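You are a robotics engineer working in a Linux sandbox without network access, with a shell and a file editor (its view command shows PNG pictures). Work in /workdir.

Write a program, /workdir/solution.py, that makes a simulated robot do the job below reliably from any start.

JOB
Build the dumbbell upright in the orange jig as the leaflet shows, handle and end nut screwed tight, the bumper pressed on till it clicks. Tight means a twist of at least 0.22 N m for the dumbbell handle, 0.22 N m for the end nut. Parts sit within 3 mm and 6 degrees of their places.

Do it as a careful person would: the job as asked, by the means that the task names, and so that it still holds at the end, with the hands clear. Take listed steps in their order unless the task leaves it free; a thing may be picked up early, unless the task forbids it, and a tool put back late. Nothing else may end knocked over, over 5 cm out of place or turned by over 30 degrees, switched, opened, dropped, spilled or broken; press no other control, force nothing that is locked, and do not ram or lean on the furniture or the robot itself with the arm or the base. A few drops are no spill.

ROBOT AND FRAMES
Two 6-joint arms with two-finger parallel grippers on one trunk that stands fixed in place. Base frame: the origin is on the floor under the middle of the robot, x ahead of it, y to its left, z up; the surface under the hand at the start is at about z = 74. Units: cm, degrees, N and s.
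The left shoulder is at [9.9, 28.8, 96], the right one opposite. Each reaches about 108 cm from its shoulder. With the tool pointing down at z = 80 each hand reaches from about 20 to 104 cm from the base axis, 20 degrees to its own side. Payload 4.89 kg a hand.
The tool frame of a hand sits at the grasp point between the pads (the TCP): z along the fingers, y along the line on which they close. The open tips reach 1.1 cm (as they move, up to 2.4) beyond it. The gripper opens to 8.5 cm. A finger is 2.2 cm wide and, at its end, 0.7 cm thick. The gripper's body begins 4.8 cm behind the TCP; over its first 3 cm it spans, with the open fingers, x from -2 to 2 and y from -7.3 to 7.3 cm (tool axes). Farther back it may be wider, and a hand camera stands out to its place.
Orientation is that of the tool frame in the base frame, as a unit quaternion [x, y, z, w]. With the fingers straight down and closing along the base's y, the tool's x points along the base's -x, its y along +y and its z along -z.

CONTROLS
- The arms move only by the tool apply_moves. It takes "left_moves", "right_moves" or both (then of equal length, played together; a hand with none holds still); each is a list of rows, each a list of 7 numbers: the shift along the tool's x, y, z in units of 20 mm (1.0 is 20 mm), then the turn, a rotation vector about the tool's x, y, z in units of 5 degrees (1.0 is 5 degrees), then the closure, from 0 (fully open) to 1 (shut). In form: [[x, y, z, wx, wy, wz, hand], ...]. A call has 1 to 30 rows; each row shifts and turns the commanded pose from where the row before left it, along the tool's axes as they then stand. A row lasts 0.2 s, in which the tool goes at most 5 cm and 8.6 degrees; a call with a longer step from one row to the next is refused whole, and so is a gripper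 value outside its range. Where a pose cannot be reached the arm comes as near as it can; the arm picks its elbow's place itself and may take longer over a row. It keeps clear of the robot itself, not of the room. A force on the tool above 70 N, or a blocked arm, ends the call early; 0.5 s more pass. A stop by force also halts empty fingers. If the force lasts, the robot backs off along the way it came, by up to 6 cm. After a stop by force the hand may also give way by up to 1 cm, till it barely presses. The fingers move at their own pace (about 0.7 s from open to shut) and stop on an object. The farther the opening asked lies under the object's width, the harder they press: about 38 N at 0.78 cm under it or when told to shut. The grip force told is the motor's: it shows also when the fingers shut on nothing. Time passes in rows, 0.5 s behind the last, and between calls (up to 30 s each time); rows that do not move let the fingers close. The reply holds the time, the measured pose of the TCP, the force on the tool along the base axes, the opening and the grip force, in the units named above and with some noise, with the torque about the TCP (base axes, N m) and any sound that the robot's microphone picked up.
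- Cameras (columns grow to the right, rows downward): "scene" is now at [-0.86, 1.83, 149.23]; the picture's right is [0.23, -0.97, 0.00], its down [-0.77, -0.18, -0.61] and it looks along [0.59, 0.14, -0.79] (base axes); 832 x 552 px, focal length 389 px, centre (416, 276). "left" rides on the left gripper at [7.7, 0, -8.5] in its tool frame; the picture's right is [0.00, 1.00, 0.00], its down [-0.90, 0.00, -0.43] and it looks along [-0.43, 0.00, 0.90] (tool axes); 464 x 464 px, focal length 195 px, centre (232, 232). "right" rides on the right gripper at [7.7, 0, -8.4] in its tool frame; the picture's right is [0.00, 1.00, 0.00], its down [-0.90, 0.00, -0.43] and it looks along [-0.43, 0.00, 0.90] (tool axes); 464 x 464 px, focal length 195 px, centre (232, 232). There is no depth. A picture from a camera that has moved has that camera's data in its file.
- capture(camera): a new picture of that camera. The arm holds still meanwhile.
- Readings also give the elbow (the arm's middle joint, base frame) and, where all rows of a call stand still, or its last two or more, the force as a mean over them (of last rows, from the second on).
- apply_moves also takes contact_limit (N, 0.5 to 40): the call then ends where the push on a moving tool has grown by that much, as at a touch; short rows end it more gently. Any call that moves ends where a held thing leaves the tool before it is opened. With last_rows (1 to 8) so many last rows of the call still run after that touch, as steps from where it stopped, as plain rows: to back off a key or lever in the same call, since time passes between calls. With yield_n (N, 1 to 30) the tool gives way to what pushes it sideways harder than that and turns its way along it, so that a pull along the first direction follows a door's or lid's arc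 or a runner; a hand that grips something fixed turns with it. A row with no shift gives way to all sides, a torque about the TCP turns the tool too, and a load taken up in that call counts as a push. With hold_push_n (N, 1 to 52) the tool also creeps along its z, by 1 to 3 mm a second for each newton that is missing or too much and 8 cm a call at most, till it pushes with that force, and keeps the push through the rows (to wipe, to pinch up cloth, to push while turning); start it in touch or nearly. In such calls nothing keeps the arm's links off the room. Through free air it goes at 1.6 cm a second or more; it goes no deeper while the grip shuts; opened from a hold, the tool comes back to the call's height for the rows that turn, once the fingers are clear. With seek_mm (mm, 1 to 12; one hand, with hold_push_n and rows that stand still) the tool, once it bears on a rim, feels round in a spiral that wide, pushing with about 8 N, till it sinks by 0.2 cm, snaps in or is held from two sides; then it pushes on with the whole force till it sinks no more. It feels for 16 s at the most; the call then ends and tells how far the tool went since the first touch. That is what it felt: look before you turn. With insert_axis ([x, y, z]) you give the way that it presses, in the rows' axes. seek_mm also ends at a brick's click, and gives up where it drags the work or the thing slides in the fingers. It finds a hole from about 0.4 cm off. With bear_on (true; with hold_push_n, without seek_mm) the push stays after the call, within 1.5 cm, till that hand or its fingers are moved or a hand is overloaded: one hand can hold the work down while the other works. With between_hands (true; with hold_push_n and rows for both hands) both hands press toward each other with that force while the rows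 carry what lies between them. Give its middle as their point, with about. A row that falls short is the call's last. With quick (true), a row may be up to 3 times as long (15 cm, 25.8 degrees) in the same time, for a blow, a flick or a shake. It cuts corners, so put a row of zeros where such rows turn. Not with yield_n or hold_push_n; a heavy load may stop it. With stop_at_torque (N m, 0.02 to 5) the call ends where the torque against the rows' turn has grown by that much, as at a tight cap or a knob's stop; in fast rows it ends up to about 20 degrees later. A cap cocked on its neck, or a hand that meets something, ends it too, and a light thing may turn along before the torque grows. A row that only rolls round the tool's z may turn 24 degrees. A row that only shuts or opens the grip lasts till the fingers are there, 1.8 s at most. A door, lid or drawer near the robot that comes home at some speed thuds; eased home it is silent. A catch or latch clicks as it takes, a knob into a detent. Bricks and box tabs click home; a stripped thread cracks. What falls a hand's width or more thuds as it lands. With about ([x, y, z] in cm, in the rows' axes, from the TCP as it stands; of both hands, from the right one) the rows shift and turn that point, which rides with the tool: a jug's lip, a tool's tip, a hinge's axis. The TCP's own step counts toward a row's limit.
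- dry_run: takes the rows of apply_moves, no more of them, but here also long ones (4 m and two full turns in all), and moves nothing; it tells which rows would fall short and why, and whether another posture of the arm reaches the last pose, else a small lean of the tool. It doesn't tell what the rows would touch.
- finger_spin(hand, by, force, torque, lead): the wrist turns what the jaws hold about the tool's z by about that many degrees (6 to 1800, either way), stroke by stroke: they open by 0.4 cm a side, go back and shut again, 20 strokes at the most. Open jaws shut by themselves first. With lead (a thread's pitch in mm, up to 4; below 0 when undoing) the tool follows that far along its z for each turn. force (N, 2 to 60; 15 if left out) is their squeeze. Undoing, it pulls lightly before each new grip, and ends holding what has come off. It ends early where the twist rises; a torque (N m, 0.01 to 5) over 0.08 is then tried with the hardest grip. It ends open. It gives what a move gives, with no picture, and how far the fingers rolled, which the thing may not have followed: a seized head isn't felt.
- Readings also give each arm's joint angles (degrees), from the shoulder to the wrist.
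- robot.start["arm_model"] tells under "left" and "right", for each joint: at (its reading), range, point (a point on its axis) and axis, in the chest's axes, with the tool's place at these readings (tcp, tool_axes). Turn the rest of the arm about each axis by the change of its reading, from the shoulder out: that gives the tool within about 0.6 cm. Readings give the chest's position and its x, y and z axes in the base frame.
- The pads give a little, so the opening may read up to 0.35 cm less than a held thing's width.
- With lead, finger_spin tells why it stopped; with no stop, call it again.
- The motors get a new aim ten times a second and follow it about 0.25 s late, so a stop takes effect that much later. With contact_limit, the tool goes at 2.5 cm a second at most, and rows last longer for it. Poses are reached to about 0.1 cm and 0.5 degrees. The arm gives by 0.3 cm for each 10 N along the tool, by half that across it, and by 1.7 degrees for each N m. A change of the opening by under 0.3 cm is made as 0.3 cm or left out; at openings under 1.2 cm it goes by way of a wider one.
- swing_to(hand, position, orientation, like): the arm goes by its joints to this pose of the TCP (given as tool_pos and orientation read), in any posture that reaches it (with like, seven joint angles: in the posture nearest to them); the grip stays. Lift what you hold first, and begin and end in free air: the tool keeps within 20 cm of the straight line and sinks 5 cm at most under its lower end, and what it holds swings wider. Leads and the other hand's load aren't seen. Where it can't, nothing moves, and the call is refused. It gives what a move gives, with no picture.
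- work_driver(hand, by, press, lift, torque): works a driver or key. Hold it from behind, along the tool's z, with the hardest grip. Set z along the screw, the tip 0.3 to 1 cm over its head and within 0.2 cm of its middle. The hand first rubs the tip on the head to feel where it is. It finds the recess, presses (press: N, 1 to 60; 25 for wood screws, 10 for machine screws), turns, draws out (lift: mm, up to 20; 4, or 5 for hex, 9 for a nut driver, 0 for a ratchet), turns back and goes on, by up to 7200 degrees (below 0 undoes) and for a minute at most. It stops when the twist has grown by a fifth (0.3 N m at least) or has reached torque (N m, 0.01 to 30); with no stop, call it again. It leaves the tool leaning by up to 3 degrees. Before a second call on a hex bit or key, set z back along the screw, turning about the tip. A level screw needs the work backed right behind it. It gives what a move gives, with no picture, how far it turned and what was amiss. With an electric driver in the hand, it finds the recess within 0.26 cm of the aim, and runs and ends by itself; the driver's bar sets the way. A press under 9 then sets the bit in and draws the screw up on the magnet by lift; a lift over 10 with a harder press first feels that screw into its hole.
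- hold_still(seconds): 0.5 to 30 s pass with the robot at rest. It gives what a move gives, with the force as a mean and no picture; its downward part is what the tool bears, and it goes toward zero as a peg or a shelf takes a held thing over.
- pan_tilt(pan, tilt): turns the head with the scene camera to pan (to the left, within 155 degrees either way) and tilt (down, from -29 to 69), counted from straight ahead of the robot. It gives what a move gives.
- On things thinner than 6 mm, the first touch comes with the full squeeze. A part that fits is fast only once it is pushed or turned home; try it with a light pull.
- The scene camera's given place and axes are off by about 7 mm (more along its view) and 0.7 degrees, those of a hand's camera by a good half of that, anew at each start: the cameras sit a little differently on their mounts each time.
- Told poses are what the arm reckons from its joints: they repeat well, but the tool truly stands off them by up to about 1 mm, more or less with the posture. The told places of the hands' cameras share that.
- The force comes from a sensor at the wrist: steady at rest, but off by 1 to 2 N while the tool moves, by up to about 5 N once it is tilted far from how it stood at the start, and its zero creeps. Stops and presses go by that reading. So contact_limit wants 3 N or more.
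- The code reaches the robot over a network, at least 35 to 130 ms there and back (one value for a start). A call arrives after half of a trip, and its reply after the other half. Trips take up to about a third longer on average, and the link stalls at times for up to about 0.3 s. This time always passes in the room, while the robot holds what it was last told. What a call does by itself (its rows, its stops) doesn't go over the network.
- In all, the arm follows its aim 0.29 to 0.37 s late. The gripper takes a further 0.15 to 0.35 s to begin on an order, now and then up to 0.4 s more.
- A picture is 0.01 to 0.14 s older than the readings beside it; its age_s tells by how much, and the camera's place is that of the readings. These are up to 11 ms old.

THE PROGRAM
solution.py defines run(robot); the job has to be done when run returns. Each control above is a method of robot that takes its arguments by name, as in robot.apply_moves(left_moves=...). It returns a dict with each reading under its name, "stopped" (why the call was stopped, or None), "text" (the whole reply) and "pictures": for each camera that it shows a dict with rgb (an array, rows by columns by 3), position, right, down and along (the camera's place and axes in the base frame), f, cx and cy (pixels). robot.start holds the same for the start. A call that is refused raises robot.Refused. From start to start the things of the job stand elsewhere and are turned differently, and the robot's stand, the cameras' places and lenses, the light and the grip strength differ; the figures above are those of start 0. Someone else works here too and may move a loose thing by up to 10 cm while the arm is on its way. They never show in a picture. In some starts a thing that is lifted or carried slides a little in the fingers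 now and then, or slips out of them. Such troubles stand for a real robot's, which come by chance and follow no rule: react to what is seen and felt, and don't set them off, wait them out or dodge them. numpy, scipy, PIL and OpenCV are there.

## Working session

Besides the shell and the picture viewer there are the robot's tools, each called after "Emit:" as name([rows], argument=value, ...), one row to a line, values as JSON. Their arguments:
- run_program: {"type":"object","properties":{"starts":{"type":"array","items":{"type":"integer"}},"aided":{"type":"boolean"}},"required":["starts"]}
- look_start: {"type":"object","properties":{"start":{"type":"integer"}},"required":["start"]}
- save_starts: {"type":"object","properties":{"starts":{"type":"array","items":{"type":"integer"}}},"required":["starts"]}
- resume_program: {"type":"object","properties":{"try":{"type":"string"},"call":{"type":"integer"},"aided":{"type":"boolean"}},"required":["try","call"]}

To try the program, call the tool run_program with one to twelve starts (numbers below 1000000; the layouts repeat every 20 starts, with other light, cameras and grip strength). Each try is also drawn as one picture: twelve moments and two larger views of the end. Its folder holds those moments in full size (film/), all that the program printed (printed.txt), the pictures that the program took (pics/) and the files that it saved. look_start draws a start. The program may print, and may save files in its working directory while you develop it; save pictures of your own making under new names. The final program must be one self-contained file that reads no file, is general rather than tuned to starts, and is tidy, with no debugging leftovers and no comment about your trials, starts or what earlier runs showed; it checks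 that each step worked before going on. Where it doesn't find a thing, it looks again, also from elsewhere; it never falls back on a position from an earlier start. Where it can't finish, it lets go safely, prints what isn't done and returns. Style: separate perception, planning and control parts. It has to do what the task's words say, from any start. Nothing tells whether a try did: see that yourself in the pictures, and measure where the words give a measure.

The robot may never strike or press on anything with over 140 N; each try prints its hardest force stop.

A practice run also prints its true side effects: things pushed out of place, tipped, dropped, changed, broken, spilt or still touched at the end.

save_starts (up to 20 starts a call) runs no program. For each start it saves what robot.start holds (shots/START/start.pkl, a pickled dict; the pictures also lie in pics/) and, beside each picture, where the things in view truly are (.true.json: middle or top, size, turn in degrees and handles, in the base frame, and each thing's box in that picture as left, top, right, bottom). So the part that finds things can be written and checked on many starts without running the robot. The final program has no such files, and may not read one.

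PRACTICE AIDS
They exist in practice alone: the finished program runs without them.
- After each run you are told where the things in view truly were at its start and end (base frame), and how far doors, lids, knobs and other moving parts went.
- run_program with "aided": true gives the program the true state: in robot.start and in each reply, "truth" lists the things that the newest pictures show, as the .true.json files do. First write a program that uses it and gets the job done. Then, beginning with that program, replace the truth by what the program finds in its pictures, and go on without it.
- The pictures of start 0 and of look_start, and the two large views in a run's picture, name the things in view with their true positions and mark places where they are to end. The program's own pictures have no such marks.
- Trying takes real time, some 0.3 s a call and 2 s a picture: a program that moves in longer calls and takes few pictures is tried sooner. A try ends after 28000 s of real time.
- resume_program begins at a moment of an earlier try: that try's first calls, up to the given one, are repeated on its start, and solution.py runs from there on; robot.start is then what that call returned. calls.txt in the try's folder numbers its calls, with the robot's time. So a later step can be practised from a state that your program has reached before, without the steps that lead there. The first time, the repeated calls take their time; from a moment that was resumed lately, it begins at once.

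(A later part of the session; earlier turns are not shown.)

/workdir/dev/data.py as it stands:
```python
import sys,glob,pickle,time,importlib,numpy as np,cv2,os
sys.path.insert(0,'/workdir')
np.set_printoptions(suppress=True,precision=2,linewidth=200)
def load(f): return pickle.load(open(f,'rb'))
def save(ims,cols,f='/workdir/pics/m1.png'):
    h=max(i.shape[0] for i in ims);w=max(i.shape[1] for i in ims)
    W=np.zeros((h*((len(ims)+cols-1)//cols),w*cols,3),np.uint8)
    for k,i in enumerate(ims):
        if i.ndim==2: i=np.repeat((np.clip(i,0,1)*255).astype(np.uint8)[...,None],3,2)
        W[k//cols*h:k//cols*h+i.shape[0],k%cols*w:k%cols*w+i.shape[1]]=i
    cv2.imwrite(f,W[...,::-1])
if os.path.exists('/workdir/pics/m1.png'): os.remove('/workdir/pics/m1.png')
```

```bash
cd /workdir && cat src/30_control.py src/31_rig.py src/32_handling.py
```

```text
# ======================================================================================
# Control
# ======================================================================================

GIVE = 0.05             # cm by which an arm gives for each newton along its tool


def has_clicked(sounds):
    return 'snap' in sounds or 'click' in sounds


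class Slip(Trouble):
    """A part has left the fingers."""

    def __init__(self, kind, place):
        super().__init__(f'the {kind} part slipped out of the fingers')
        self.kind, self.place = kind, place


class Stuck(Trouble):
    """A gripped part does not come off the stack."""

    def __init__(self, grasp):
        super().__init__(f'the {grasp.part.kind} part is fast on the stack')
        self.grasp = grasp


class Arm:
    """One arm with its gripper and camera.  Keeps track of the pose that it was last told."""

    def __init__(self, robot, side):
        self.robot, self.side = robot, side
        self.mount = np.zeros(6)        # the correction of the camera's mount
        self.offset = np.zeros(3)       # from the arm's own reckoning to the world's
        self.hold = None                # the grasp with which it holds a loose part
        self.told_opening = FULL_OPENING
        self.heard = ''                 # the sounds since this was last cleared
        self.read(robot.start)
        self.take_pose_as_told()

    def read(self, reply):
        side = self.side
        self.position = np.array(reply[side + '_tool_pos'], float) + self.offset
        self.axes = Rotation.from_quat(reply[side + '_orientation']).as_matrix()
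        self.force = np.array(reply.get(side + '_mean force', reply[side + '_force']), float)
        self.torque = np.array(reply[side + '_ft_torque'], float)
        self.opening = reply[side + '_opening']
        self.stopped = reply.get('stopped')
        self.heard += ''.join(line for line in reply.get('text', '').lower().split('\n') if line.startswith('heard'))

    def take_pose_as_told(self):
        self.told_position, self.told_axes = self.position.copy(), self.axes.copy()
        yaw = bearing(self.axes[:2, 1]) - 90
        pitch = np.degrees(np.arctan2(self.axes[2, 0], -self.axes[2, 2]))
        self.pose = np.array([*self.position, yaw, pitch])
        heading = posture(self.side, self.pose).heading[0]
        self.pose[3] = heading + wrap(yaw - heading)

    def calibrate(self, mount, shift):
        self.mount, self.offset = mount, self.offset + shift
        self.position = self.position + shift
        self.take_pose_as_told()

    @property
    def roll_angle(self):
        return posture(self.side, self.pose).roll[0]

    @property
    def load(self):
        return self.hold and load_spheres(self.hold.part, self.hold.pose)

    def at_height(self, z):
        return np.array([*self.pose[:2], z, *self.pose[3:]])

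    def picture(self):
        return self.robot.capture(camera=self.side)['pictures'][self.side]

    # ---- moves ----

    def row(self, shift=(0, 0, 0), turn=(0, 0, 0)):
        closure = np.clip(1 - self.told_opening / FULL_OPENING, 0, 1)
        return [float(v) for v in (*np.divide(shift, 2.0), *np.divide(turn, 5.0), closure)]

    def play(self, rows, **options):
        """Runs rows, in as many calls as they need.  True if nothing stopped them."""
        for first in range(0, len(rows), 30):
            try:
                self.read(self.robot.apply_moves(**{self.side + '_moves': rows[first:first + 30]}, **options))
            except self.robot.Refused as refusal:
                self.take_pose_as_told()
                raise Trouble(f'a move was refused: {refusal}') from refusal
            if self.stopped:
                self.take_pose_as_told()
            self.check_hold()
            if self.stopped:
                return False
        return True

    def rows_to(self, goal, step, turn):
        start = np.array([*self.told_position, *self.pose[3:]])
        count = max(1, int(np.ceil(max(length(goal[:3] - start[:3]) / step, length(goal[3:] - start[3:]) / turn))))
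        rows = []
        for pose in between(start, goal, count + 1)[1:]:
            axes = tool_axes(pose)
            rows.append(self.row((pose[:3] - self.told_position) @ self.told_axes,
                                 Rotation.from_matrix(self.told_axes.T @ axes).as_rotvec(degrees=True)))
            self.told_position, self.told_axes = pose[:3], axes
        self.pose = goal.copy()
        return rows

    def move(self, goal, step=4.5, turn=7.0, settle=0, **options):
        """Goes straight toward a pose.  True if the call was not stopped on the way."""
        rows = self.rows_to(np.array(goal, float), step, turn)
        if not self.play(rows + [self.row()] * settle, **options):
            return False
        miss = self.position - self.told_position
        twist = Rotation.from_matrix(self.told_axes.T @ self.axes).as_rotvec()
        if length(miss) > 0.6 or length(twist) > 0.05:
            self.take_pose_as_told()
        elif settle:
            self.told_position = self.told_position + miss / 2
            self.told_axes = self.told_axes @ Rotation.from_rotvec(twist / 2).as_matrix()
        return True

    def go(self, goal, **options):
        """A move through free air."""
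        if not self.move(goal, **options):
            raise Trouble(f'the {self.side} arm was stopped: {self.stopped}')
        if length(self.position - goal[:3]) > 2.0:
            raise Trouble(f'the {self.side} arm fell short')

    def go_exactly(self, goal):
        for _ in range(3):
            if length(self.position[:2] - goal[:2]) < 0.05 and length(self.pose - goal) < 0.05:
                return
            self.go(goal, step=2.5, settle=1)

    def touch(self, goal, limit=5.0):
        """Goes gently toward a pose.  True if something was touched on the way."""
        return not self.move(goal, step=0.45, contact_limit=limit)

    def push(self, force, rows=8, **options):
        """Pushes along the tool with this force, then eases off.  Returns the height at which it pushed."""
        self.play([self.row()] * rows, hold_push_n=force, **options)
        height = self.position[2]
        for _ in range(5):
            if self.force[2] > 3.0:
                self.play([self.row(shift=(0, 0, -GIVE * self.force[2]))])
        self.take_pose_as_told()
        return height

    def roll(self, degrees, rate, **options):
        """Turns about the tool's axis, clockwise seen from above, at this many degrees a row.  True if not stopped."""
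        count = int(np.ceil(abs(degrees) / rate))
        done = self.play([self.row(turn=(0, 0, degrees / count))] * count, **options)
        if done:
            self.told_axes = self.told_axes @ Rotation.from_rotvec([0, 0, degrees], degrees=True).as_matrix()
            self.pose[3] -= degrees
        return done

    # ---- fingers ----

    def set_opening(self, opening):
        self.told_opening = float(np.clip(opening, 0, FULL_OPENING))
        self.play([self.row()])

    def grip(self, width, more=0.0, soft=False):
        """Shuts, on a soft thing only a little.  True if something of this width, or up to `more`, is in the fingers."""
        self.set_opening(width - 0.9 if soft else 0.0)
        return self.has(width) and self.opening < width + more + 0.3

    def has(self, width):
        return self.opening > max(width - 0.8, self.told_opening + 0.15)

    def check_hold(self):
        if self.hold and (not self.has(grip_width(self.hold.part)) or 'left the tool' in (self.stopped or '')):
            kind, self.hold = self.hold.part.kind, None
            self.take_pose_as_told()
            raise Slip(kind, self.position[:2])

    def release(self, opening):
        self.hold = None
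        self.set_opening(opening)
        self.take_pose_as_told()


class Rig:
    """The robot in its work place: getting about and looking."""

    def __init__(self, robot):
        self.robot, self.world = robot, World()
        self.arms = {side: Arm(robot, side) for side in SIDES}
        self.sides = []                         # the arms whose cameras are calibrated
        self.scene_offset = np.zeros(3)

    def log(self, *_):
        pass

    def travel(self, arm, goal, opening=None):
        for other in self.arms.values():
            if other is not arm:
                self.park(other)
        self.follow_route(arm, goal, opening)

    def follow_route(self, arm, goal, opening=None):
        width = arm.opening if opening is None else max(opening, arm.opening)
        route = Space(self.world, arm.side).route(arm.pose, goal, width, arm.load)
        if opening is not None:
            arm.told_opening = opening
        for leg, pose in enumerate(route, 1):
            arm.go(pose, step=3.5 if arm.hold else 4.5, settle=int(leg == len(route)))

    def park(self, arm):
        if length(arm.pose[:3] - park_pose(arm.side)[:3]) > 3:
            self.follow_route(arm, park_pose(arm.side))

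    def scene_view(self):
        view = View(self.robot.capture(camera='scene')['pictures']['scene'], np.zeros(6), self.scene_offset)
        for arm in self.arms.values():
            view.hide_spheres(*arm_cover(arm.side, arm.pose, arm.opening))
        view.read_colours(lifted(level_grid((40, -25), (85, 35), 1.0), TABLE))
        return view

    def hand_view(self, arm, table_only=True):
        """A picture of the hand's camera; with table_only, the leaflet and the jig are left out of it."""
        world, view = self.world, View(arm.picture(), arm.mount, arm.offset)
        view.hide_spheres(*arm_cover(arm.side, arm.pose, arm.opening))
        past_the_hand = view.seen.copy()
        view.hide_leaflet(world.leaflet)
        view.hide_cylinders(world.tower(), 0.1)
        grid = table_grid(world, 1.5, 3.0)
        view.read_colours(lifted(grid[length(grid - view.position[:2]) < 45], TABLE))
        if not table_only:
            view.seen = past_the_hand
        return view

    def find_work_place(self):
        """Finds the table, the leaflet and the jig, if need be with the head turned."""
        world, (pan, tilt) = self.world, self.robot.start['head pan, tilt']
        for arm in self.arms.values():
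            arm.go(arm.at_height(max(arm.pose[2], CLEAR_HEIGHT + 3)))
            arm.go(park_pose(arm.side))
        for turn in (None, (pan + 15, tilt - 5), (pan - 15, tilt - 5), (0, 45)):
            if turn:
                self.robot.pan_tilt(pan=turn[0], tilt=turn[1])
            view = self.scene_view()
            world.table = find_table(view)
            world.leaflet = find_leaflet(view, table_grid(world, 1.0, 5.0))
            if world.leaflet is not None:
                view.hide_leaflet(world.leaflet)
                world.jig = find_jig(view, table_grid(world, 0.5, 3.0))
                if world.jig is not None:
                    return take_stock(view, world)
        raise Trouble('the jig or the leaflet was not found')

    def calibrate(self):
        """Calibrates each hand's camera on the empty jig, and with that finds the jig exactly."""
        world = self.world
        for side in sorted(SIDES, key=lambda side: -SIDES[side] * world.jig[1]):
            arm, views = self.arms[side], []
            try:
                for pose in calibration_poses(world, side):
                    self.travel(arm, pose)
                    views.append(self.hand_view(arm, table_only=False))
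                mount, jig, quality = calibrate(views, world.jig)
            except Trouble as trouble:
                print(f'the {side} camera is not calibrated: {trouble}')
                continue
            if quality < 0.6:
                continue
            if not self.sides:
                shift = jig[:2] - world.jig
                for xy in [world.jig, world.table, world.leaflet[:2], self.scene_offset[:2]]:
                    xy += shift
                for part in world.parts:
                    part.at = part.at + shift
                world.jig_yaw = find_tabs(views, world.jig, jig[3])
            arm.calibrate(mount, lifted(world.jig, TABLE) - jig[:3])
            self.sides.append(side)
        if not self.sides:
            raise Trouble('no hand camera could be calibrated')

    def survey(self):
        for arm in self.arms.values():
            self.park(arm)
        view = self.scene_view()
        take_stock(view, self.world)
        return view

    def examine(self, sought, reach=3.5):
        """Looks from several sides at the place of a part that may lie anyhow, and enters what is there."""
        world, views = self.world, []
        side, poses = examining_poses(world, self.sides, sought.middle)
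        for pose in poses:
            self.travel(self.arms[side], pose, FULL_OPENING)
            views.append(self.hand_view(self.arms[side], table_only=False))
        found = read_place(views, world, sought, reach) if views else []
        self.log('found', *[(p.kind, p.at, round(p.yaw), round(p.tilt), round(p.rise, 2), round(p.score, 1)) for p in found])
        if sought in world.parts:
            world.parts.remove(sought)
        for part in found:
            world.add(part)
        if all(part.kind != sought.kind for part in found):
            world.refuted.append((sought.kind, sought.at))

    def sweep(self, start):
        """Views of the table: the scene camera's, then those of the hands' cameras all over it."""
        yield self.survey()
        for side, pose in search_poses(self.world, self.sides, start):
            self.travel(self.arms[side], pose, FULL_OPENING)
            yield self.hand_view(self.arms[side])

    def search(self, kind, start):
        """Looks for one more part of this kind, beginning round a place."""
        world, count = self.world, len(self.world.known(kind))
        for view in self.sweep(start):
            for xy in find_strays(view, world, kind)[:3]:
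                if len(world.known(kind)) <= count:
                    self.examine(Part(kind, xy, tilt=90.0 * (kind == 'handle')), reach=9.0 if kind == 'handle' else 4.0)
            if len(world.known(kind)) > count:
                return
        world.refuted.clear()
        raise NotFound(f'a {kind} part is missing')


class Handler(Rig):
    """Taking loose parts, and setting them down where and how they are easier to take."""

    def look_closely(self, grasp, choose):
        """Measures a part from close by.  Returns the grasp that choose() then gives."""
        part = grasp.part
        for _ in range(3):
            arm, look = self.arms[grasp.side], backed(grasp.pose, LOOK_DISTANCE)
            self.travel(arm, look, grasp.opening)
            view = self.hand_view(arm)
            if part not in follow_parts(view, self.world) or not looks_its_kind(view, part, self.world):
                part.doubtful = True
                raise Trouble(f'the {part.kind} part is not as it was seen')
            grasp = choose()
            if grasp is None:
                raise Trouble(f'there is no room to grip the {part.kind} part')
            if grasp.side == arm.side and length(backed(grasp.pose, LOOK_DISTANCE)[:3] - look[:3]) < 2.5:
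                return grasp
        raise Trouble(f'the {part.kind} part does not hold still')

    def take(self, grasp, choose):
        """Grips a part and lifts it.  Returns the arm that has it."""
        part = grasp.part
        if not part.askew:
            grasp = self.look_closely(grasp, choose)
        arm, before = self.arms[grasp.side], backed(grasp.pose, LOOK_DISTANCE)
        if length(arm.pose[:3] - before[:3]) > 2.6 or length(arm.pose[3:] - before[3:]) > 12:
            self.travel(arm, before, grasp.opening)
        arm.told_opening = grasp.opening
        arm.go(backed(grasp.pose, 7.0 if part.kind == 'handle' else 4.5), step=2.5, settle=1)
        part.doubtful = True
        if arm.touch(grasp.pose, limit=6.0) and length(arm.position - grasp.pose[:3]) > 0.3:
            raise Trouble(f'the fingers met something above the {part.kind} part')
        grasp = grasp._replace(pose=np.array([*arm.position, *grasp.pose[3:]]))
        if not arm.grip(grip_width(part), 0.7 * part.askew, soft=part.kind == 'bumper'):
            arm.set_opening(grasp.opening)
            raise Trouble(f'the fingers did not close on the {part.kind} part')
        self.world.parts.remove(part)
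        arm.hold = grasp
        self.lift(arm)
        return arm

    def lift(self, arm):
        """Lifts the held part; from the stack with care, and till it is above the stud."""
        world = self.world
        if length(arm.pose[:2] - world.jig) > JIG_RADIUS:
            return arm.go(raised(arm.pose, CARRY_LIFT), step=1.6)
        over = max(cylinder[3] for cylinder in world.tower()) + HOVER + (arm.load[:, 2] + arm.load[:, 3]).max()
        if arm.pose[2] < over and arm.touch(arm.at_height(over), limit=10.0):
            grasp = arm.hold
            arm.release(grasp.opening)
            raise Stuck(grasp)

    def set_down(self, arm, suits=anywhere):
        """Sets the held part down on a free place, if possible on one that suits."""
        world, grasp, avoid = self.world, arm.hold, []
        for _ in range(4):
            plan = plan_move(world, grasp, suits, avoid) or plan_move(world, grasp, avoid=avoid)
            if plan is None:
                break
            moved, pose = plan
            if arm.pose[2] < pose[2] + CARRY_LIFT - 1:
                arm.go(arm.at_height(pose[2] + CARRY_LIFT), step=2.0)
            self.travel(arm, raised(pose, CARRY_LIFT))
            arm.go(raised(pose, 2.5), step=1.5)
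            arm.touch(raised(pose, -0.3), limit=4.0)
            if arm.position[2] < pose[2] + SLIDE + 0.3:
                arm.release(release_opening(grasp))
                world.parts.append(moved)
                arm.go(backed(arm.pose, LOOK_DISTANCE), step=2.5)
                return
            avoid.append(moved.at)
            arm.go(raised(pose, CARRY_LIFT), step=1.5)
        raise Trouble(f'there is no free place for the {grasp.part.kind} part')

    def move_part(self, grasps, suits, insist=True):
        """Moves a part with the first of grasps() that leads to a free place; with insist, to one that suits."""
        def choose():
            return next((grasp for grasp in grasps() if plan_move(self.world, grasp, suits if insist else anywhere)), None)
        grasp = choose()
        if grasp:
            self.set_down(self.take(grasp, choose), suits)
        return grasp is not None

    def relay(self, part, suits):
        """Moves a part as it lies to a free place that suits.  False if that can't be done."""
        return self.move_part(lambda: moving_grasps(self.world, part, self.sides), suits)

    def set_right(self, part, suits):
        """Turns a part toward upright, or else moves it or a neighbour so that this can be done."""
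        world, sides = self.world, self.sides
        if not (self.move_part(lambda: righting_grasps(world, part, sides), suits, insist=False)
                or self.relay(part, lambda moved: righting_grasps(world, moved, sides, without=part))):
            self.make_room(part)

    def make_room(self, part):
        """Moves away a neighbour of a part that can't be gripped."""
        cover = cover_of(self.world, part)
        for other in sorted(self.world.parts, key=lambda other: (other is not cover, length(other.at - part.at)))[:4]:
            if other is part or length(other.at - part.at) > 16:
                continue
            if self.relay(other, lambda moved: length(moved.at - part.at) > 14):
                return
        raise Trouble(f'the {part.kind} part is out of reach')

    def stage_one(self):
        """Moves one part that would be hard to reach past the upright handle.  False if there is none to move."""
        world, sides = self.world, self.sides
        for part in world.parts:
            if part.kind == 'handle' or cover_of(world, part):
                continue

            def suits(moved):
                return easy_later(world, moved, sides, without=part)
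            if not part.askew and not easy_later(world, part, sides) and self.relay(part, suits):
                return True
        return False
```

```bash
cd /workdir && cat src/40_job.py; cat dev/debug.py dev/exp_drop.py
```

```text
# ======================================================================================
# The job
# ======================================================================================

TIGHT, TIGHT_ENOUGH = 0.42, 0.30    # N m: what is aimed at, and what will do where the fingers slip first
ROLL_RANGE = 150.0
THREAD_ENTRY = {'handle': 0.53, 'nut': 1.05}    # how far above its seat a thread begins to take
NUDGES = ((0, 0), (0.15, 0), (-0.15, 0), (0, 0.15), (0, -0.15), (0.3, 0), (-0.3, 0), (0, 0))
MOST_TROUBLES, MOST_ACTIONS = 14, 60            # for any one of the leaflet's steps


class Job(Handler):
    """The leaflet's steps."""

    def __init__(self, robot):
        super().__init__(robot)
        self.fitter, self.spot = None, None     # the arm that set the last part on, and its pose then
        self.slip = None                        # a slip that has not been seen to yet

    def check_stack(self, arm, yaw):
        """Looks down on the stack.  Returns its axis, or None if the part last fitted does not show on top."""
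        self.travel(arm, stack_look(self.world, self.world.built, yaw), FULL_OPENING)
        view = self.hand_view(arm, table_only=False)
        axis = measure_stack(view, self.world, self.world.built - 1)
        self.log('stack', None if axis is None else axis - self.world.jig)
        return axis

    def fit(self, grasp, step):
        """Takes a part and sets it on the stack."""
        world, part, arm = self.world, grasp.part, self.arms[grasp.side]

        def jig_yaw(grasp):
            over = station(world, arm.side, step, station_yaws(world, grasp))
            if over is None:
                raise Trouble('the jig is out of reach')
            return over[3]
        axis, yaw = None, jig_yaw(grasp)
        if step:
            axis = self.check_stack(arm, yaw)
        self.take(grasp, lambda: direct_grasp(world, part, step, [arm.side]))
        seat = seat_pose(arm.hold, step, world.jig if axis is None else axis, yaw if step else jig_yaw(arm.hold))
        self.bring(arm, seat, step)
        self.fitter, self.spot, world.set_on = arm, np.array([*arm.position, *seat[3:]]), True
        arm.release(max(grip_width(part) + 1.5, 5.3))

    def bring(self, arm, seat, step):
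        """Lowers the held part onto its stud, or into the jig; where it meets the rim, it tries beside."""
        kind, rim = LEAFLET_ORDER[step], stud_tip(step) - seat_height(step)
        over = rim + HOVER
        self.travel(arm, raised(seat, over))
        for nudge in NUDGES:
            pose = seat + np.array([*(tool_axes(seat)[:2, :2] @ nudge), 0, 0, 0])
            arm.go_exactly(raised(pose, over))
            arm.heard = ''
            if not arm.touch(raised(pose, -0.6)):
                raise Trouble(f'there is nothing under the {kind} part')
            height = arm.position[2] - seat[2]
            self.log('touch', kind, nudge, height, rim, arm.force, arm.torque)
            if kind in THREAD_ENTRY:
                entered = self.start_thread(arm, kind)
            elif kind == 'bumper':
                entered = self.start_bumper(arm)
            elif kind == 'head' and height > rim - 0.6:
                entered = arm.push(10.0, rows=5, seek_mm=4) - seat[2] < min(max(rim, height) - 0.6, SLIDE)
                self.log('seek', arm.position - seat[:3], arm.force)
            else:
                for limit in (8.0, 12.0):
                    if 0.3 < arm.position[2] - seat[2] < rim - 0.3:
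                        arm.touch(raised(pose, -0.6), limit)
                        self.log('again', arm.position[2] - seat[2], arm.force)
                entered = arm.position[2] - seat[2] < min(rim - 0.6, SLIDE + 0.2)
            if entered:
                return
            rim = max(rim, height)
            over = rim + 0.8
            arm.go(arm.at_height(seat[2] + over), step=1.0)
        raise Trouble(f'the {kind} part does not go on')

    def holds_fast(self, arm, pull):
        """Whether the gripped part stays where it is under a pull that grows by this much."""
        pose = arm.pose.copy()
        fast = not arm.move(raised(pose, 0.8), step=0.1, contact_limit=pull) or arm.position[2] < pose[2] + 0.3
        self.log('pull', fast, arm.position[2] - pose[2], arm.force)
        if fast:
            arm.play([arm.row(shift=(0, 0, np.clip(-GIVE * arm.force[2], 0, 0.3)))])
        return fast

    # ---- threads ----

    def stroke(self, arm):
        """Turns the gripped part on as far as the wrist goes.  True if it got stiff on the way."""
        before = arm.roll_angle
        stiff = not arm.roll(before + ROLL_RANGE, 7.0, hold_push_n=4.0, stop_at_torque=0.1)
        arm.take_pose_as_told()
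        self.world.slack = max(self.world.slack - (before - arm.roll_angle) * THREAD_PITCH / 360, 0.0)
        self.world.nut_yaw = arm.pose[3] + 30
        self.log('stroke', before - arm.roll_angle, stiff, self.world.slack, arm.position[2], arm.force, arm.opening)
        return stiff

    def start_thread(self, arm, kind):
        """Gives the held part a first turn.  True if its thread has taken."""
        self.world.slack = THREAD_ENTRY[kind]
        self.stroke(arm)
        return self.holds_fast(arm, 9.0)

    def reach_round(self, arm, pose, opening):
        """Brings the open fingers round the top of the stack."""
        if length(arm.pose[:2] - pose[:2]) > 1.0 or arm.pose[2] > pose[2] + 3.0:
            self.travel(arm, raised(pose, 8.0), opening)
        elif abs(pose[3] - arm.pose[3]) > 5:
            arm.roll(arm.pose[3] - pose[3], 20.0)
        arm.go_exactly(pose)

    def tighten(self, arm, free):
        """Turns on by small steps.  True once the twist over `free` is that of a tight thread."""
        twists = []
        while len(twists) < 16 and arm.roll_angle > -ROLL_RANGE - 8:
            arm.roll(float(np.clip((TIGHT + 0.05 - (twists or [0.2])[-1]) * 20, 2, 6)), 2.0)
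            twists.append(arm.torque[2] - free)
            self.world.nut_yaw = arm.pose[3] + 30
            if twists[-1] > TIGHT or (len(twists) > 4 and min(twists[-4:]) > TIGHT_ENOUGH and twists[-1] < twists[-4] + 0.02):
                self.log('twists', np.array(twists))
                return True
        self.log('twists', np.array(twists))
        return False

    def screw(self, arm, step):
        """Screws the handle by its collar, or the nut by its flats, stroke by stroke till it is tight."""
        world, kind = self.world, LEAFLET_ORDER[step]
        width, tips = (2 * COLLAR.radius, COLLAR.start + 0.2) if kind == 'handle' else (HEX_FLATS, 0.3)
        top_yaw = heading_at(arm.side, self.spot[:2]) + ROLL_RANGE + 10
        for _ in range(12):
            yaw = top_yaw - ((top_yaw - world.nut_yaw - 30) % 60 if kind == 'nut' else 10)
            height = seat_height(step) + world.slack + tips + tip_reach(width)
            self.reach_round(arm, np.array([*self.spot[:2], height, yaw, 0.0]), width + 1.5)
            free = arm.torque[2]
            gripped = arm.grip(width)
            tight = gripped and self.stroke(arm) and self.tighten(arm, free)
            arm.release(width + 1.5)
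            if not gripped:
                raise Trouble(f'the fingers did not close on the {kind}')
            if tight:
                return
        raise Trouble(f'the {kind} does not get tight')

    # ---- the bumper ----

    def start_bumper(self, arm):
        """Pushes the held bumper onto the boss as far as its soft grip allows."""
        if not has_clicked(arm.heard):
            arm.push(20.0)
        return True

    def press(self, arm, step):
        """Presses on the bumper with the shut fingers till it clicks."""
        if has_clicked(arm.heard):
            return
        world, top = self.world, np.array([*self.spot[:2], seat_height(step + 1) + tip_reach(0), self.spot[3], 0.0])
        self.rise_clear(arm)
        arm.set_opening(0.0)
        self.travel(arm, raised(top, 2.0))
        if arm.touch(raised(top, -0.7)) and arm.position[2] > top[2] - 0.3:
            self.log('top', arm.position[2] - top[2])
            for force in (20.0, 35.0, 50.0):
                height = arm.push(force) - top[2]
                self.log('press', force, height, arm.force, arm.heard)
                if has_clicked(arm.heard):
                    return
            if height < 0.05:
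                return
        world.set_on = False
        raise Slip('bumper', world.jig)

    # ---- going through the leaflet ----

    def rise_clear(self, arm):
        """Draws the fingers up clear of the stack."""
        top = max(cylinder[3] for cylinder in self.world.tower())
        arm.go(arm.at_height(max(arm.pose[2], top + tip_reach(0) + 1.5)), step=2.0)

    def fasten(self, step):
        """Finishes the step whose part has been set on."""
        world, arm = self.world, self.fitter
        if LEAFLET_ORDER[step] in THREAD_ENTRY:
            self.screw(arm, step)
        elif LEAFLET_ORDER[step] == 'bumper':
            self.press(arm, step)
        world.built, world.set_on, world.slack = step + 1, False, 0.0
        self.rise_clear(arm)

    def see_to_slip(self):
        """Finds the part that has slipped.  A disc may have slid down the stud to its place."""
        world, kind, place = self.world, self.slip.kind, self.slip.place
        self.slip, step = None, world.built
        if length(place - world.jig) < 8.0:
            self.examine(Part(kind, world.jig, rise=seat_height(step) - TABLE))
        for part in world.known(kind):
            if kind == LEAFLET_ORDER[step] and is_seated(part, world, step):
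                world.parts.remove(part)
                world.built += 1
        if len(world.known(kind)) < world.wanted(kind):
            self.search(kind, place)

    def advance(self):
        """Does the next thing toward the leaflet's next step."""
        world, sides = self.world, self.sides
        step, kind = world.built, LEAFLET_ORDER[world.built]
        if world.set_on:
            return self.fasten(step)
        if self.slip:
            return self.see_to_slip()
        for part in world.parts:
            if part.doubtful:
                return self.examine(part)
        for part in world.parts:
            if part.askew and (length(part.at - world.jig) < 10.0 or kind == 'handle') and not cover_of(world, part):
                return self.set_right(part, anywhere)
        if not world.known(kind):
            return self.search(kind, world.jig)
        if kind == 'handle' and self.stage_one():
            return
        part = choose_part(world, kind, sides)

        def suits(moved):
            return direct_grasp(world, moved, step, sides, without=part)
        grasp = direct_grasp(world, part, step, sides)
        if grasp:
            self.fit(grasp, step)
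        elif not part.stands:
            self.set_right(part, suits)
        elif not self.relay(part, suits):
            self.make_room(part)

    def free_hands(self):
        """Sets down what a hand holds, and draws each hand back from what it is close to."""
        for arm in self.arms.values():
            if arm.hold:
                if length(arm.pose[:2] - self.world.jig) < JIG_RADIUS:
                    self.lift(arm)
                self.set_down(arm)
            elif length(arm.pose[:3] - park_pose(arm.side)[:3]) > 3:
                arm.release(max(arm.told_opening, arm.opening + 1.0))
                if arm.pose[2] < TABLE + 9 or Space(self.world, arm.side).clearance(arm.pose, arm.opening)[0] < 1.2:
                    arm.go(backed(arm.pose, 7.0), step=2.0)

    def take_note(self, trouble):
        """Draws the conclusions from what went wrong."""
        world, kind = self.world, LEAFLET_ORDER[self.world.built]
        print(f'step {world.built + 1}: {trouble}')
        if isinstance(trouble, Slip):
            self.slip, world.upset, world.refuted = trouble, True, []
        elif isinstance(trouble, Stuck):
            arm, part = self.arms[trouble.grasp.side], trouble.grasp.part
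            if part.kind == kind and length(arm.pose[:2] - world.jig) < 0.5:
                self.fitter, self.spot, world.set_on = arm, arm.pose.copy(), True
                world.slack, world.nut_yaw = 0.8 * THREAD_ENTRY.get(kind, 0.0), arm.pose[3] + 30
            else:
                world.parts.append(part)

    def do_step(self, step):
        troubles, shaken = 0, False
        for _ in range(MOST_ACTIONS):
            try:
                if shaken:
                    self.free_hands()
                    self.survey()
                    shaken = False
                self.advance()
            except Trouble as trouble:
                if self.world.built == step:
                    self.take_note(trouble)
                troubles, shaken = troubles + trouble.weight, True
            if self.world.built > step:
                return
            if troubles >= MOST_TROUBLES:
                break
        raise Trouble(f'step {step + 1} could not be done')

    def build(self):
        self.find_work_place()
        self.calibrate()
        while self.world.built < len(LEAFLET_ORDER):
            self.do_step(self.world.built)
        if self.check_stack(self.fitter, self.spot[3]) is None:
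            print('the bumper does not show on top of the dumbbell')

    def withdraw(self):
        """Leaves the hands empty and clear of the work."""
        for action in (self.free_hands, *(lambda arm=arm: self.park(arm) for arm in self.arms.values())):
            try:
                action()
            except Trouble as trouble:
                print(f'on withdrawing: {trouble}')


def run(robot):
    job = Job(robot)
    try:
        job.build()
    except Trouble as trouble:
        print(f'stopped: {trouble}')
    if job.world.jig is not None:
        job.withdraw()
    left = LEAFLET_ORDER[job.world.built:]
    print('not done: ' + ', '.join(left) if left else 'the dumbbell is built')


# ---- debug hooks ----
import pickle as _pk, time as _time, copy as _copy, base64 as _b64
np.set_printoptions(suppress=True,precision=2,linewidth=250)
_L=open('log.txt','w'); _S={'n':0,'clock':0,'truth':None,'job':None,'calls':0}
def _fmt(x): return f'{x:.2f}' if isinstance(x,(float,np.floating)) else str(x)
def _log(*a): _L.write(f"{_S['clock']:6.1f} c{_S['calls']} "+' '.join(map(_fmt,a))+'\n'); _L.flush()
Job.log=lambda self,*a:_log(*a)
_print=print
def print(*a):
    _log('PRINT',*a)
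    if not str(a[0]).startswith('step'): _print(*a)
class _Proxy:
    def __init__(s,r): s._r=r; s.start=r.start; s.Refused=r.Refused
    def __getattr__(s,n):
        f=getattr(s._r,n)
        def g(*a,**k):
            _S['calls']+=1; r=f(*a,**k); _S['clock']=r.get('clock',_S['clock']); _S['reply']=r
            if 'truth' in r: _S['truth']=r['truth']
            return r
        return g
_read=Arm.read
def _r(self,reply):
    _read(self,reply)
    hd=[l for l in reply.get('text','').split('\n') if l.startswith('heard')]
    if hd or (self.stopped and 'as much as was asked' not in self.stopped and 'torque grew' not in self.stopped): _log('  !',self.side,(self.stopped or '').split(';')[0],hd,self.position,self.opening)
Arm.read=_r
def _state(j): return dict(world=j.world.__dict__|{'parts':[p.__dict__ for p in j.world.parts]},arms={s:(a.pose,a.opening,a.position,a.axes) for s,a in j.arms.items()},clock=_S['clock'],cal={s:(a.mount,a.offset) for s,a in j.arms.items()},sides=j.sides,scene_offset=j.scene_offset,truth=_S['truth'],fitter=j.fitter and j.fitter.side,spot=j.spot,slip=j.slip and (j.slip.kind,j.slip.place))
def _wrap(name):
    f=getattr(Job,name,None)
    if f is None: return
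    def g(self,*a,**k):
        _S['job']=self; d=[(x.part.kind,x.part.at,x.side,x.pose,round(x.opening,1),round(x.gap,2)) if isinstance(x,Grasp) else (x.kind,x.at) if isinstance(x,Part) else x.side if isinstance(x,Arm) else x for x in a if not callable(x) and not isinstance(x,View)]
        if name=='advance': _pk.dump(_state(self),open(f"s{_S['calls']:03d}.pkl",'wb')); d=[self.world.built]
        _log(name,*[_fmt(y) for x in d for y in (x if isinstance(x,tuple) else [x])]); r=f(self,*a,**k)
        if name in('survey','find_work_place'): _log('  parts',' '.join(f"{p.kind[:3]}{p.at.round(1)}{'?'*p.doubtful}{int(p.tilt) or ''}" for p in self.world.parts))
        if name=='calibrate': _log('  cal',self.world.jig,self.world.jig_yaw,[(x.mount,x.offset) for x in self.arms.values()])
        if name=='take': _log('  took',r.hold.part.at,r.hold.part.score,r.hold.pose,r.hold.gap,r.opening)
        if name=='set_down': _log('  put',self.world.parts[-1].at)
        return r
    setattr(Job,name,g)
for _n in ('advance','take','set_down','survey','find_work_place','calibrate','search','make_room','set_right','examine','fasten'): _wrap(_n)
_vi=View.__init__
def _v(self,picture,mount,offset):
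    _vi(self,picture,mount,offset); j=_S['job']; _S['n']+=1
    if j: _pk.dump(dict(P=picture,mount=mount,offset=offset,**_state(j)),open(f"v{_S['n']:03d}.pkl",'wb')); _log('  view',_S['n'])
View.__init__=_v
_run=run
def run(robot):
    if globals().get('RESUME'):
        o=_pk.loads(_b64.b64decode(RESUME)); _S['calls']=RESUME_CALL
        def restore(j):
            j.world.__dict__.update(o['world']); j.world.parts=[Part(**p) for p in o['world']['parts']]; j.sides=o['sides']; j.scene_offset=o['scene_offset']; _S['job']=j; j.fitter=j.arms.get(o.get('fitter')); j.spot=o.get('spot'); j.slip=o.get('slip') and Slip(*o['slip'])
            for s,a in j.arms.items(): a.calibrate(*o['cal'][s]); a.told_opening=a.opening
        Job.find_work_place=restore; Job.calibrate=lambda j:globals().get('after_resume',lambda j:None)(j)
    _run(_Proxy(robot))


# drops parts on purpose, then lets the job's own recovery find them and set them right
def _build(j):
    rng=np.random.default_rng(int(abs(j.robot.start['left_tool_pos'][0])*100)+SEED)
    j.find_work_place(); j.calibrate(); w=j.world
    for kind in DROPS:
        try:
            if not w.known(kind): _log('PRINT','LOST',kind); continue
            p=w.known(kind)[rng.integers(len(w.known(kind)))]
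            def choose():
                if kind=='handle': return next(moving_grasps(w,p,j.sides),None)
                return direct_grasp(w,p,7,j.sides,built=0)
            g=choose()
            if not g or p.askew: _log('PRINT','NOGRASP',kind); continue
            a=j.take(g,choose)
            st=a.pose.copy(); st[:2]=w.jig+(8 if kind!='handle' else 14)*unit(bearing(p.at-w.jig)+rng.uniform(-40,40)); st[2]=rng.uniform(82,100) if kind not in('head','handle') else rng.uniform(84,92)
            if kind=='handle' and p.stands: st[2]+=11
            st[3]=heading_at(a.side,st[:2])
            j.travel(a,st); a.hold=None
            rows=a.rows_to(st+np.r_[rng.normal(0,1.0,2),0,0,0],1.0,7); a.told_opening=6.5; a.play([r[:6]+a.row()[6:] for r in rows])
            _log('PRINT','DROP',kind,st[:3]); j.take_note(Slip(kind,st[:2])); shaken=True
        except Trouble as e:
            j.take_note(e); shaken=True
        for n in range(25):
            try:
                if shaken: j.free_hands(); j.survey(); shaken=False
                d=[p for p in w.parts if p.doubtful]; k=sorted([p for p in w.parts if p.askew],key=lambda p:cover_of(w,p) is not None)
                if j.slip: j.see_to_slip()
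                elif d: j.examine(d[0])
                elif k: j.set_right(k[0],anywhere)
                else: break
            except Trouble as e:
                j.take_note(e); shaken=True
        else: _log('PRINT','GAVE UP',kind); break
    w.built=12
Job.build=_build
_ex=Job.examine
def _e(j,sought,**k):
    _ex(j,sought,**k); T=_S['truth']; T=T['things'] if isinstance(T,dict) else T or []
    _log('  truth',*[(t['name'][:9],t['centre'],t['tilt']) for t in T if length(np.array(t['centre'][:2])-sought.at)<5])
Job.examine=_e
SEED=0; DROPS=['nut','bumper','green','nut','bumper','red','head','nut','bumper','blue']
```

```bash
cd /workdir && cut -c1-260 runs/023_start24/log.txt | grep -v '  view' | head -230
```

```text
   0.0 c0 find_work_place
   5.7 c5   parts gre[53.8  2.4] gre[68.3 -1.4] yel[54.5 40.8] yel[68.4 28.4] blu[45.2  7.5] blu[ 55.9 -26.6] red[44.3 29.8] red[53.6 52.9] han[47.5 -8.8]90 hea[70.4 18.1] nut[51.4 17.7] bum[ 65.6 -17. ]
   5.7 c5 calibrate
  55.0 c42   cal [57.87 13.82] 90.12 [(array([ 0.1 , -0.55, -0.17, -0.18, -0.25,  0.2 ]), array([ 0.  ,  0.  , -0.09])), (array([-0.11,  0.17,  0.02, -0.09, -0.02,  0.07]), array([ 0.07,  0.01, -0.08]))]
  55.0 c42 take nut [50.44 17.41] right [ 50.44  17.41  76.41 150.     0.  ] 5.70 2.67
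  56.8 c44 PRINT step 1: the nut part is not as it was seen
  58.3 c45 survey
  63.6 c47   parts gre[53.1  2.6] gre[67.3 -1.7] yel[53.5 40.5] yel[67.4 28.1] blu[44.8  7.8] blu[ 54.9 -26.9] red[43.3 29.5] red[52.6 52.6] han[46.5 -9. ]90 hea[69.4 17.8] nut[51.6 17.6]? bum[ 64.6 -17.3]
  63.6 c47 examine nut [51.61 17.59]
  80.1 c55 found ('nut', array([51.52, 17.53]), -3, 0, 0.0, np.float64(20.3))
  80.1 c55   truth ('end nut', [51.5, 17.5, 75.2], 0)
  80.1 c55 take bumper [ 64.59 -17.34] right [ 64.59 -17.34  76.49  10.66   0.  ] 5.00 6.29
 104.4 c64 PRINT step 1: the bumper part does not hold still
 106.0 c65 survey
 109.1 c67   parts gre[53.1  2.6] gre[67.6 -1.5] yel[53.5 40.5] yel[67.4 28.1] blu[44.8  7.8] blu[ 54.7 -26.3] red[43.3 29.5] red[52.6 52.6] han[46.5 -9. ]90 hea[69.4 17.8] bum[ 64.8 -17.4] nut[51.5 17.5]
 109.1 c67 take green [53.09  2.59] right [53.09  2.59 76.3  31.51  0.  ] 6.40 2.46
 120.7 c73   took [53.07  2.55] 0.97 [53.12  2.49 76.28 31.49  0.  ] 2.48 4.68
 124.6 c75   ! right  ['heard: thud'] [53.3   5.86 98.78] 6.52
 124.6 c75 PRINT DROP green [53.98  6.83 98.81]
 124.6 c75 PRINT step 1: the green part slipped out of the fingers
 125.8 c76 survey
 129.2 c78   parts gre[67.6 -1.5] yel[53.5 40.5] yel[67.4 28.1] blu[44.8  7.7] blu[ 54.7 -26.3] red[43.3 29.5] red[52.6 52.6] han[46.2 -8.8]90 hea[69.4 17.8] bum[ 64.8 -17.4] nut[51.5 17.5] gre[52.7  6.4]?
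 129.2 c78 examine green [52.74  6.37]
 145.8 c86 found ('green', array([53.17,  6.76]), -148, 0, 0.0, np.float64(24.8))
 145.8 c86   truth ('green wei', [53.1, 6.7, 74.5], 0)
 145.8 c86 take nut [51.52 17.45] right [ 51.52  17.45  76.41 146.29   0.  ] 5.70 1.83
 163.7 c93   took [51.62 17.56] 0.98 [ 51.6   17.57  76.48 146.58   0.  ] 1.78 4.00
 169.5 c95   ! right  ['heard: thud'] [48.76 13.32 90.92] 6.55
 169.5 c95 PRINT DROP nut [49.95 12.7  90.89]
 169.5 c95 PRINT step 1: the nut part slipped out of the fingers
 170.8 c96 survey
 174.5 c98   parts gre[67.6 -1.5] yel[53.5 40.5] yel[68.2 28.3] blu[44.8  7.8] blu[ 54.7 -26.3] red[43.3 29.5] red[52.6 52.6] han[46.2 -8.8]90 hea[69.5 17.8] bum[ 64.8 -17.4] gre[53.2  6.8] nut[45.4 17.6]?
 174.5 c98 examine nut [57.87 13.82]
 191.0 c106 found
 191.0 c106   truth
 191.0 c106 examine nut [45.44 17.62]
 212.5 c115 found ('nut', array([45.52, 17.84]), -23, 180, 0.0, np.float64(21.3))
 212.5 c115   truth
 212.5 c115 set_right nut [45.52 17.84]
 212.5 c115 take nut [45.52 17.84] left [46.38 17.94 76.64  7.22 50.  ] 6.30 2.31
 226.3 c120   took [45.52 17.84] 21.26 [46.39 17.88 76.66  7.22 50.  ] 2.31 4.00
 226.3 c120 set_down left
 236.2 c125   put [36.69 17.01]
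 236.2 c125 examine nut [36.69 17.01]
 255.8 c136 found ('nut', array([37.36, 15.73]), 30, 90, 0.0, np.float64(15.1))
 255.8 c136   truth ('end nut', [37.6, 15.9, 76.0], 90)
 255.8 c136 set_right nut [37.36 15.73]
 255.8 c136 take nut [37.36 15.73] right [37.93 16.07 77.23 30.37 40.  ] 6.30 3.65
 272.4 c142   took [37.36 15.73] 15.14 [37.98 16.09 77.36 30.37 40.  ] 3.65 4.61
 272.4 c142 set_down right
 281.9 c147   put [36.69 17.01]
 281.9 c147 examine nut [36.69 17.01]
 302.4 c157 found ('nut', array([37.12, 17.53]), 51, 0, 0.0, np.float64(22.0))
 302.4 c157   truth ('end nut', [37.1, 17.5, 75.2], 0)
 302.4 c157 take bumper [ 64.85 -17.36] left [ 64.85 -17.36  76.49 -36.02   0.  ] 5.00 6.29
 332.2 c169   took [ 64.86 -17.32] 1.00 [ 64.86 -17.35  76.45 -35.99   0.  ] 6.29 2.92
 336.2 c171   ! left  ['heard: thud'] [60.85  5.98 94.3 ] 6.52
 336.2 c171 PRINT DROP bumper [59.94  6.1  94.37]
 336.2 c171 PRINT step 1: the bumper part slipped out of the fingers
 337.5 c172 survey
 340.6 c174   parts gre[67.6 -1.4] yel[53.5 40.5] yel[68.2 28.3] blu[44.8  7.8] blu[ 54.7 -26.3] red[43.3 29.5] red[52.6 52.6] han[46.2 -8.8]90 hea[69.5 17.8] gre[53.2  6.8] nut[37.1 17.5]
 340.6 c174 search bumper [59.94  6.1 ]
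 340.6 c174 survey
 340.6 c175   parts gre[67.6 -1.4] yel[53.5 40.5] yel[68.2 28.3] blu[44.8  7.8] blu[ 54.7 -26.3] red[43.3 29.5] red[52.6 52.6] han[46.2 -8.8]90 hea[69.5 17.8] gre[53.2  6.8] nut[37.1 17.5]
 340.6 c175 examine bumper [96.33 68.87]
 345.7 c176   ! left stopped in row 18 (left hand): the force on the tool passed its limit at 106 N (the readings are from after the stop) [] [92.65 64.05 85.41] 8.42
 345.7 c176 PRINT step 1: the left arm was stopped: stopped in row 18 (left hand): the force on the tool passed its limit at 106 N (the readings are from after the stop); the commanded pose is now the measured one
 346.6 c177 survey
 350.9 c179   parts gre[67.6 -1.4] yel[53.5 40.5] yel[68.2 28.3] blu[44.8  7.8] blu[ 54.7 -26.3] red[43.3 29.5] red[52.6 52.6] han[46.2 -8.8]90 hea[69.5 17.8] gre[53.2  6.8] nut[37.1 17.5]
 350.9 c179 take red [43.31 29.47] left [43.31 29.47 76.06  1.35  0.  ] 7.60 5.86
 361.8 c185   took [44.2  29.96] 1.00 [44.13 29.94 76.03  2.05  0.  ] 5.86 5.87
 365.2 c187 PRINT DROP red [55.27 21.39 82.68]
 365.2 c187 PRINT step 1: the red part slipped out of the fingers
 368.0 c189 survey
 370.7 c191   parts gre[67.6 -1.4] yel[53.5 40.5] yel[68.2 28.3] blu[44.8  7.8] blu[ 54.7 -26.3] red[52.6 52.6] han[46.2 -8.8]90 hea[69.5 17.8] gre[53.2  6.8] nut[37.2 17.6] red[53.3 21.2]?
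 370.7 c191 examine red [53.32 21.21]
 387.0 c199 found ('red', array([54.  , 21.58]), 7, 0, 0.0, np.float64(35.5))
 387.0 c199   truth ('red weigh', [53.9, 21.6, 74.7], 0)
 387.0 c199 take head [69.48 17.78] left [69.48 17.78 79.05 -9.51  0.  ] 5.40 4.97
 400.3 c205   took [69.5  17.85] 0.83 [69.48 17.87 79.07 -9.45  0.  ] 4.94 1.15
 403.4 c207 PRINT DROP head [64.05 18.91 85.93]
 403.4 c207 PRINT step 1: the head part slipped out of the fingers
 404.6 c208 survey
 407.8 c210   parts gre[67.6 -1.4] yel[53.5 40.5] yel[68.2 28.3] blu[44.8  7.8] blu[ 54.7 -26.3] red[52.6 52.6] han[46.2 -8.8]90 gre[53.2  6.8] nut[37.2 17.6] red[54.  21.6] hea[59.7 22.2]?
 407.8 c210 examine head [57.87 13.82]
 424.3 c218 found
 424.3 c218   truth
 424.3 c218 examine head [59.67 22.2 ]
 447.2 c227 found ('head', array([59.  , 24.23]), 110, 104, 0.0, np.float64(17.6))
 447.2 c227   truth ('studded h', [59.0, 24.2, 75.5], 104)
 447.2 c227 set_right head [59.   24.23]
 447.2 c227 make_room head [59.   24.23]
 447.2 c227 take red [54.   21.59] left [ 54.    21.59  76.06 -28.15   0.  ] 7.60 0.98
 463.8 c233   took [54.03 21.58] 1.00 [ 54.    21.6   76.07 -28.15   0.  ] 0.95 5.87
 463.8 c233 set_down left
 471.8 c238   put [44.19 27.01]
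 471.8 c238 set_right head [59.   24.23]
 471.8 c238 take head [59.   24.23] left [ 58.8   24.79  76.82 -70.24 -30.  ] 5.40 1.63
 481.9 c243   took [59.   24.23] 17.57 [ 58.77  24.8   76.76 -70.24 -30.  ] 1.63 1.15
 481.9 c243 set_down left
 494.4 c249   put [39.19 39.51]
 494.4 c249 examine head [39.19 39.51]
 511.9 c259 found ('head', array([41.44, 40.29]), 140, 0, 0.0, np.float64(19.4))
 511.9 c259   truth ('studded h', [41.4, 40.3, 77.8], 0)
 511.9 c259 take nut [36.75 16.4 ] right [ 36.75  16.4   76.41 141.91   0.  ] 5.70 5.49
 532.7 c266   took [37.23 17.55] 0.90 [ 37.28  17.62  76.35 140.74   0.  ] 4.40 4.00
 538.0 c268   ! right  ['heard: thud'] [50.03 19.75 89.97] 6.55
 538.0 c268 PRINT DROP nut [50.61 17.19 90.02]
 538.0 c268 PRINT step 1: the nut part slipped out of the fingers
 539.3 c269 survey
 543.2 c271   parts gre[67.6 -1.4] yel[54.6 40.9] yel[68.2 28.3] blu[44.7  7.8] blu[ 54.7 -26.3] red[52.6 52.6] han[46.2 -8.8]90 gre[53.2  6.8] red[44.2 27. ] hea[41.4 40.3] nut[51.7 15. ]?
 543.2 c271 examine nut [51.73 15.01]
 559.6 c279 found ('nut', array([51.39, 15.32]), -168, 90, 0.0, np.float64(16.4))
 559.6 c279   truth ('end nut', [51.0, 15.3, 76.0], 90)
 559.6 c279 set_right nut [51.39 15.32]
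 559.6 c279 take nut [51.39 15.32] left [  50.55   15.14   77.09 -168.1    50.  ] 6.30 0.58
 579.4 c285   took [51.39 15.32] 16.39 [  50.45   15.07   77.11 -168.1    50.  ] 0.58 4.61
 579.4 c285 set_down left
 592.1 c290   put [36.69 17.01]
 592.1 c290 examine nut [36.69 17.01]
 609.2 c299 found ('nut', array([37.51, 17.14]), 66, 0, 0.0, np.float64(21.6))
 609.2 c299   truth ('end nut', [37.4, 17.1, 75.2], 0)
 609.2 c299 PRINT LOST bumper
 609.2 c299 take blue [ 54.68 -26.31] left [ 54.68 -26.31  76.15 -45.33   0.  ] 7.20 5.95
 632.4 c307 PRINT step 1: the blue part does not hold still
 633.9 c308 survey
 638.3 c310   parts gre[67.6 -1.4] yel[54.6 40.9] yel[68.2 28.3] blu[44.7  7.8] blu[ 54.7 -26.3] red[52.6 52.6] han[46.2 -8.8]90 gre[53.2  6.8] red[44.2 27. ] hea[41.4 40.3] nut[37.5 17.1]
 638.3 c310 PRINT the dumbbell is built
```

```bash
cd /workdir && cat dev/v.py; grep -n -B1 -A3 'c4[2-5] \|c17[2-6] ' runs/023_start24/log.txt | grep view; sed -n '/c55 take/,/c64/p' runs/023_start24/log.txt | cut -c1-200
```

```text
import sys,os,glob,pickle,numpy as np,cv2,types
sys.path.insert(0,'/workdir/dev')
from data import load,save
S=types.ModuleType('S'); sys.modules['S']=S
exec(compile(''.join(open(p).read() for p in sorted(glob.glob('/workdir/src/*.py'))),'S','exec'),S.__dict__)
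globals().update({k:v for k,v in S.__dict__.items() if not k.startswith('__')})
class FakeArm:
    def __init__(s,side,t,o): s.side=side; s.pose,s.opening,s.position,s.axes=t[:4]; s.mount=o['mount']; s.offset=o['offset']; s.P=o['P']; s.hold=None
    def picture(s): return s.P
class FakeRobot:
    def __init__(s,P): s.P=P
    def capture(s,camera): return {'pictures':{camera:s.P}}
def job_of(f):
    o=load(f); j=Job.__new__(Job); j.world=World(); j.world.__dict__.update(o['world']); j.world.parts=[Part(**({'tilt':90.*p.get('lying',0)}|{k:v for k,v in p.items() if k in Part.__dataclass_fields__})) for p in o['world']['parts']]
    j.arms={s:FakeArm(s,t,o) for s,t in o['arms'].items()}; j.robot=FakeRobot(o['P']); j.scene_offset=o['offset']; j.sides=['left','right']
    scene=o['P']['rgb'].shape[1]>600
    arm=None if scene else min(j.arms.values(),key=lambda a:np.linalg.norm(a.position-o['P']['position']))
    return j,arm
def vw(run,n,table_only=True):
    f=glob.glob(f'/workdir/runs/{run}/v{n:03d}.pkl')[0] if n is not None else run
    j,arm=job_of(f)
    return (j.scene_view() if arm is None else j.hand_view(arm,table_only)),j.world,arm
def overlay(v,Ps,size=300,pad=10,img=None):
    if not isinstance(Ps,list): Ps=[Ps]
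    uv=v.project(Ps[0]); c=(uv.min(0)+uv.max(0))/2; h=int(max((uv.max(0)-uv.min(0)).max()/2+pad,20)); sc=size/(2*h)
    l,t=(c-h).astype(int); M=np.array([[sc,0,(-l+.5)*sc-.5],[0,sc,(-t+.5)*sc-.5]])
    src=v.rgb if img is None else np.repeat(img[...,None],3,2)
    im=cv2.warpAffine(src,M,(size,size),flags=cv2.INTER_CUBIC).clip(0,255).astype(np.uint8)
    for P,col in zip(Ps,[(0,255,255),(255,0,255),(255,255,0)]):
        for u in ((v.project(P)-[l,t]+.5)*sc-.5).round().astype(int):
            if 0<=u[0]<size and 0<=u[1]<size: im[u[1]:u[1]+2,u[0]:u[0]+2]=col
    return im
last={}
_orig=S.fit_edges
def _spy(views,images,model,start,*a):
    f=_orig(views,images,model,start,*a); last['P']=model(f.state,views[0])[0]; last['P0']=model(start,views[0])[0]; last['f']=f; last['img']=images[0]; return f
S.fit_edges=_spy
def rgb(v): return v.rgb.astype(np.uint8)
def dim(v): return (v.rgb*(0.5+0.5*v.seen[...,None])).astype(np.uint8)
21-  53.4 c40   view 18
22:  55.0 c42   view 19
25:  56.8 c44   view 20
28-  63.6 c47   view 21
117: 340.6 c174   view 57
121: 340.6 c175   view 58
127- 350.9 c179   view 59
  80.1 c55 take bumper [ 64.59 -17.34] right [ 64.59 -17.34  76.49  10.66   0.  ] 5.00 6.29
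  89.3 c58   view 26
  96.8 c61   view 27
 104.4 c64   view 28
```

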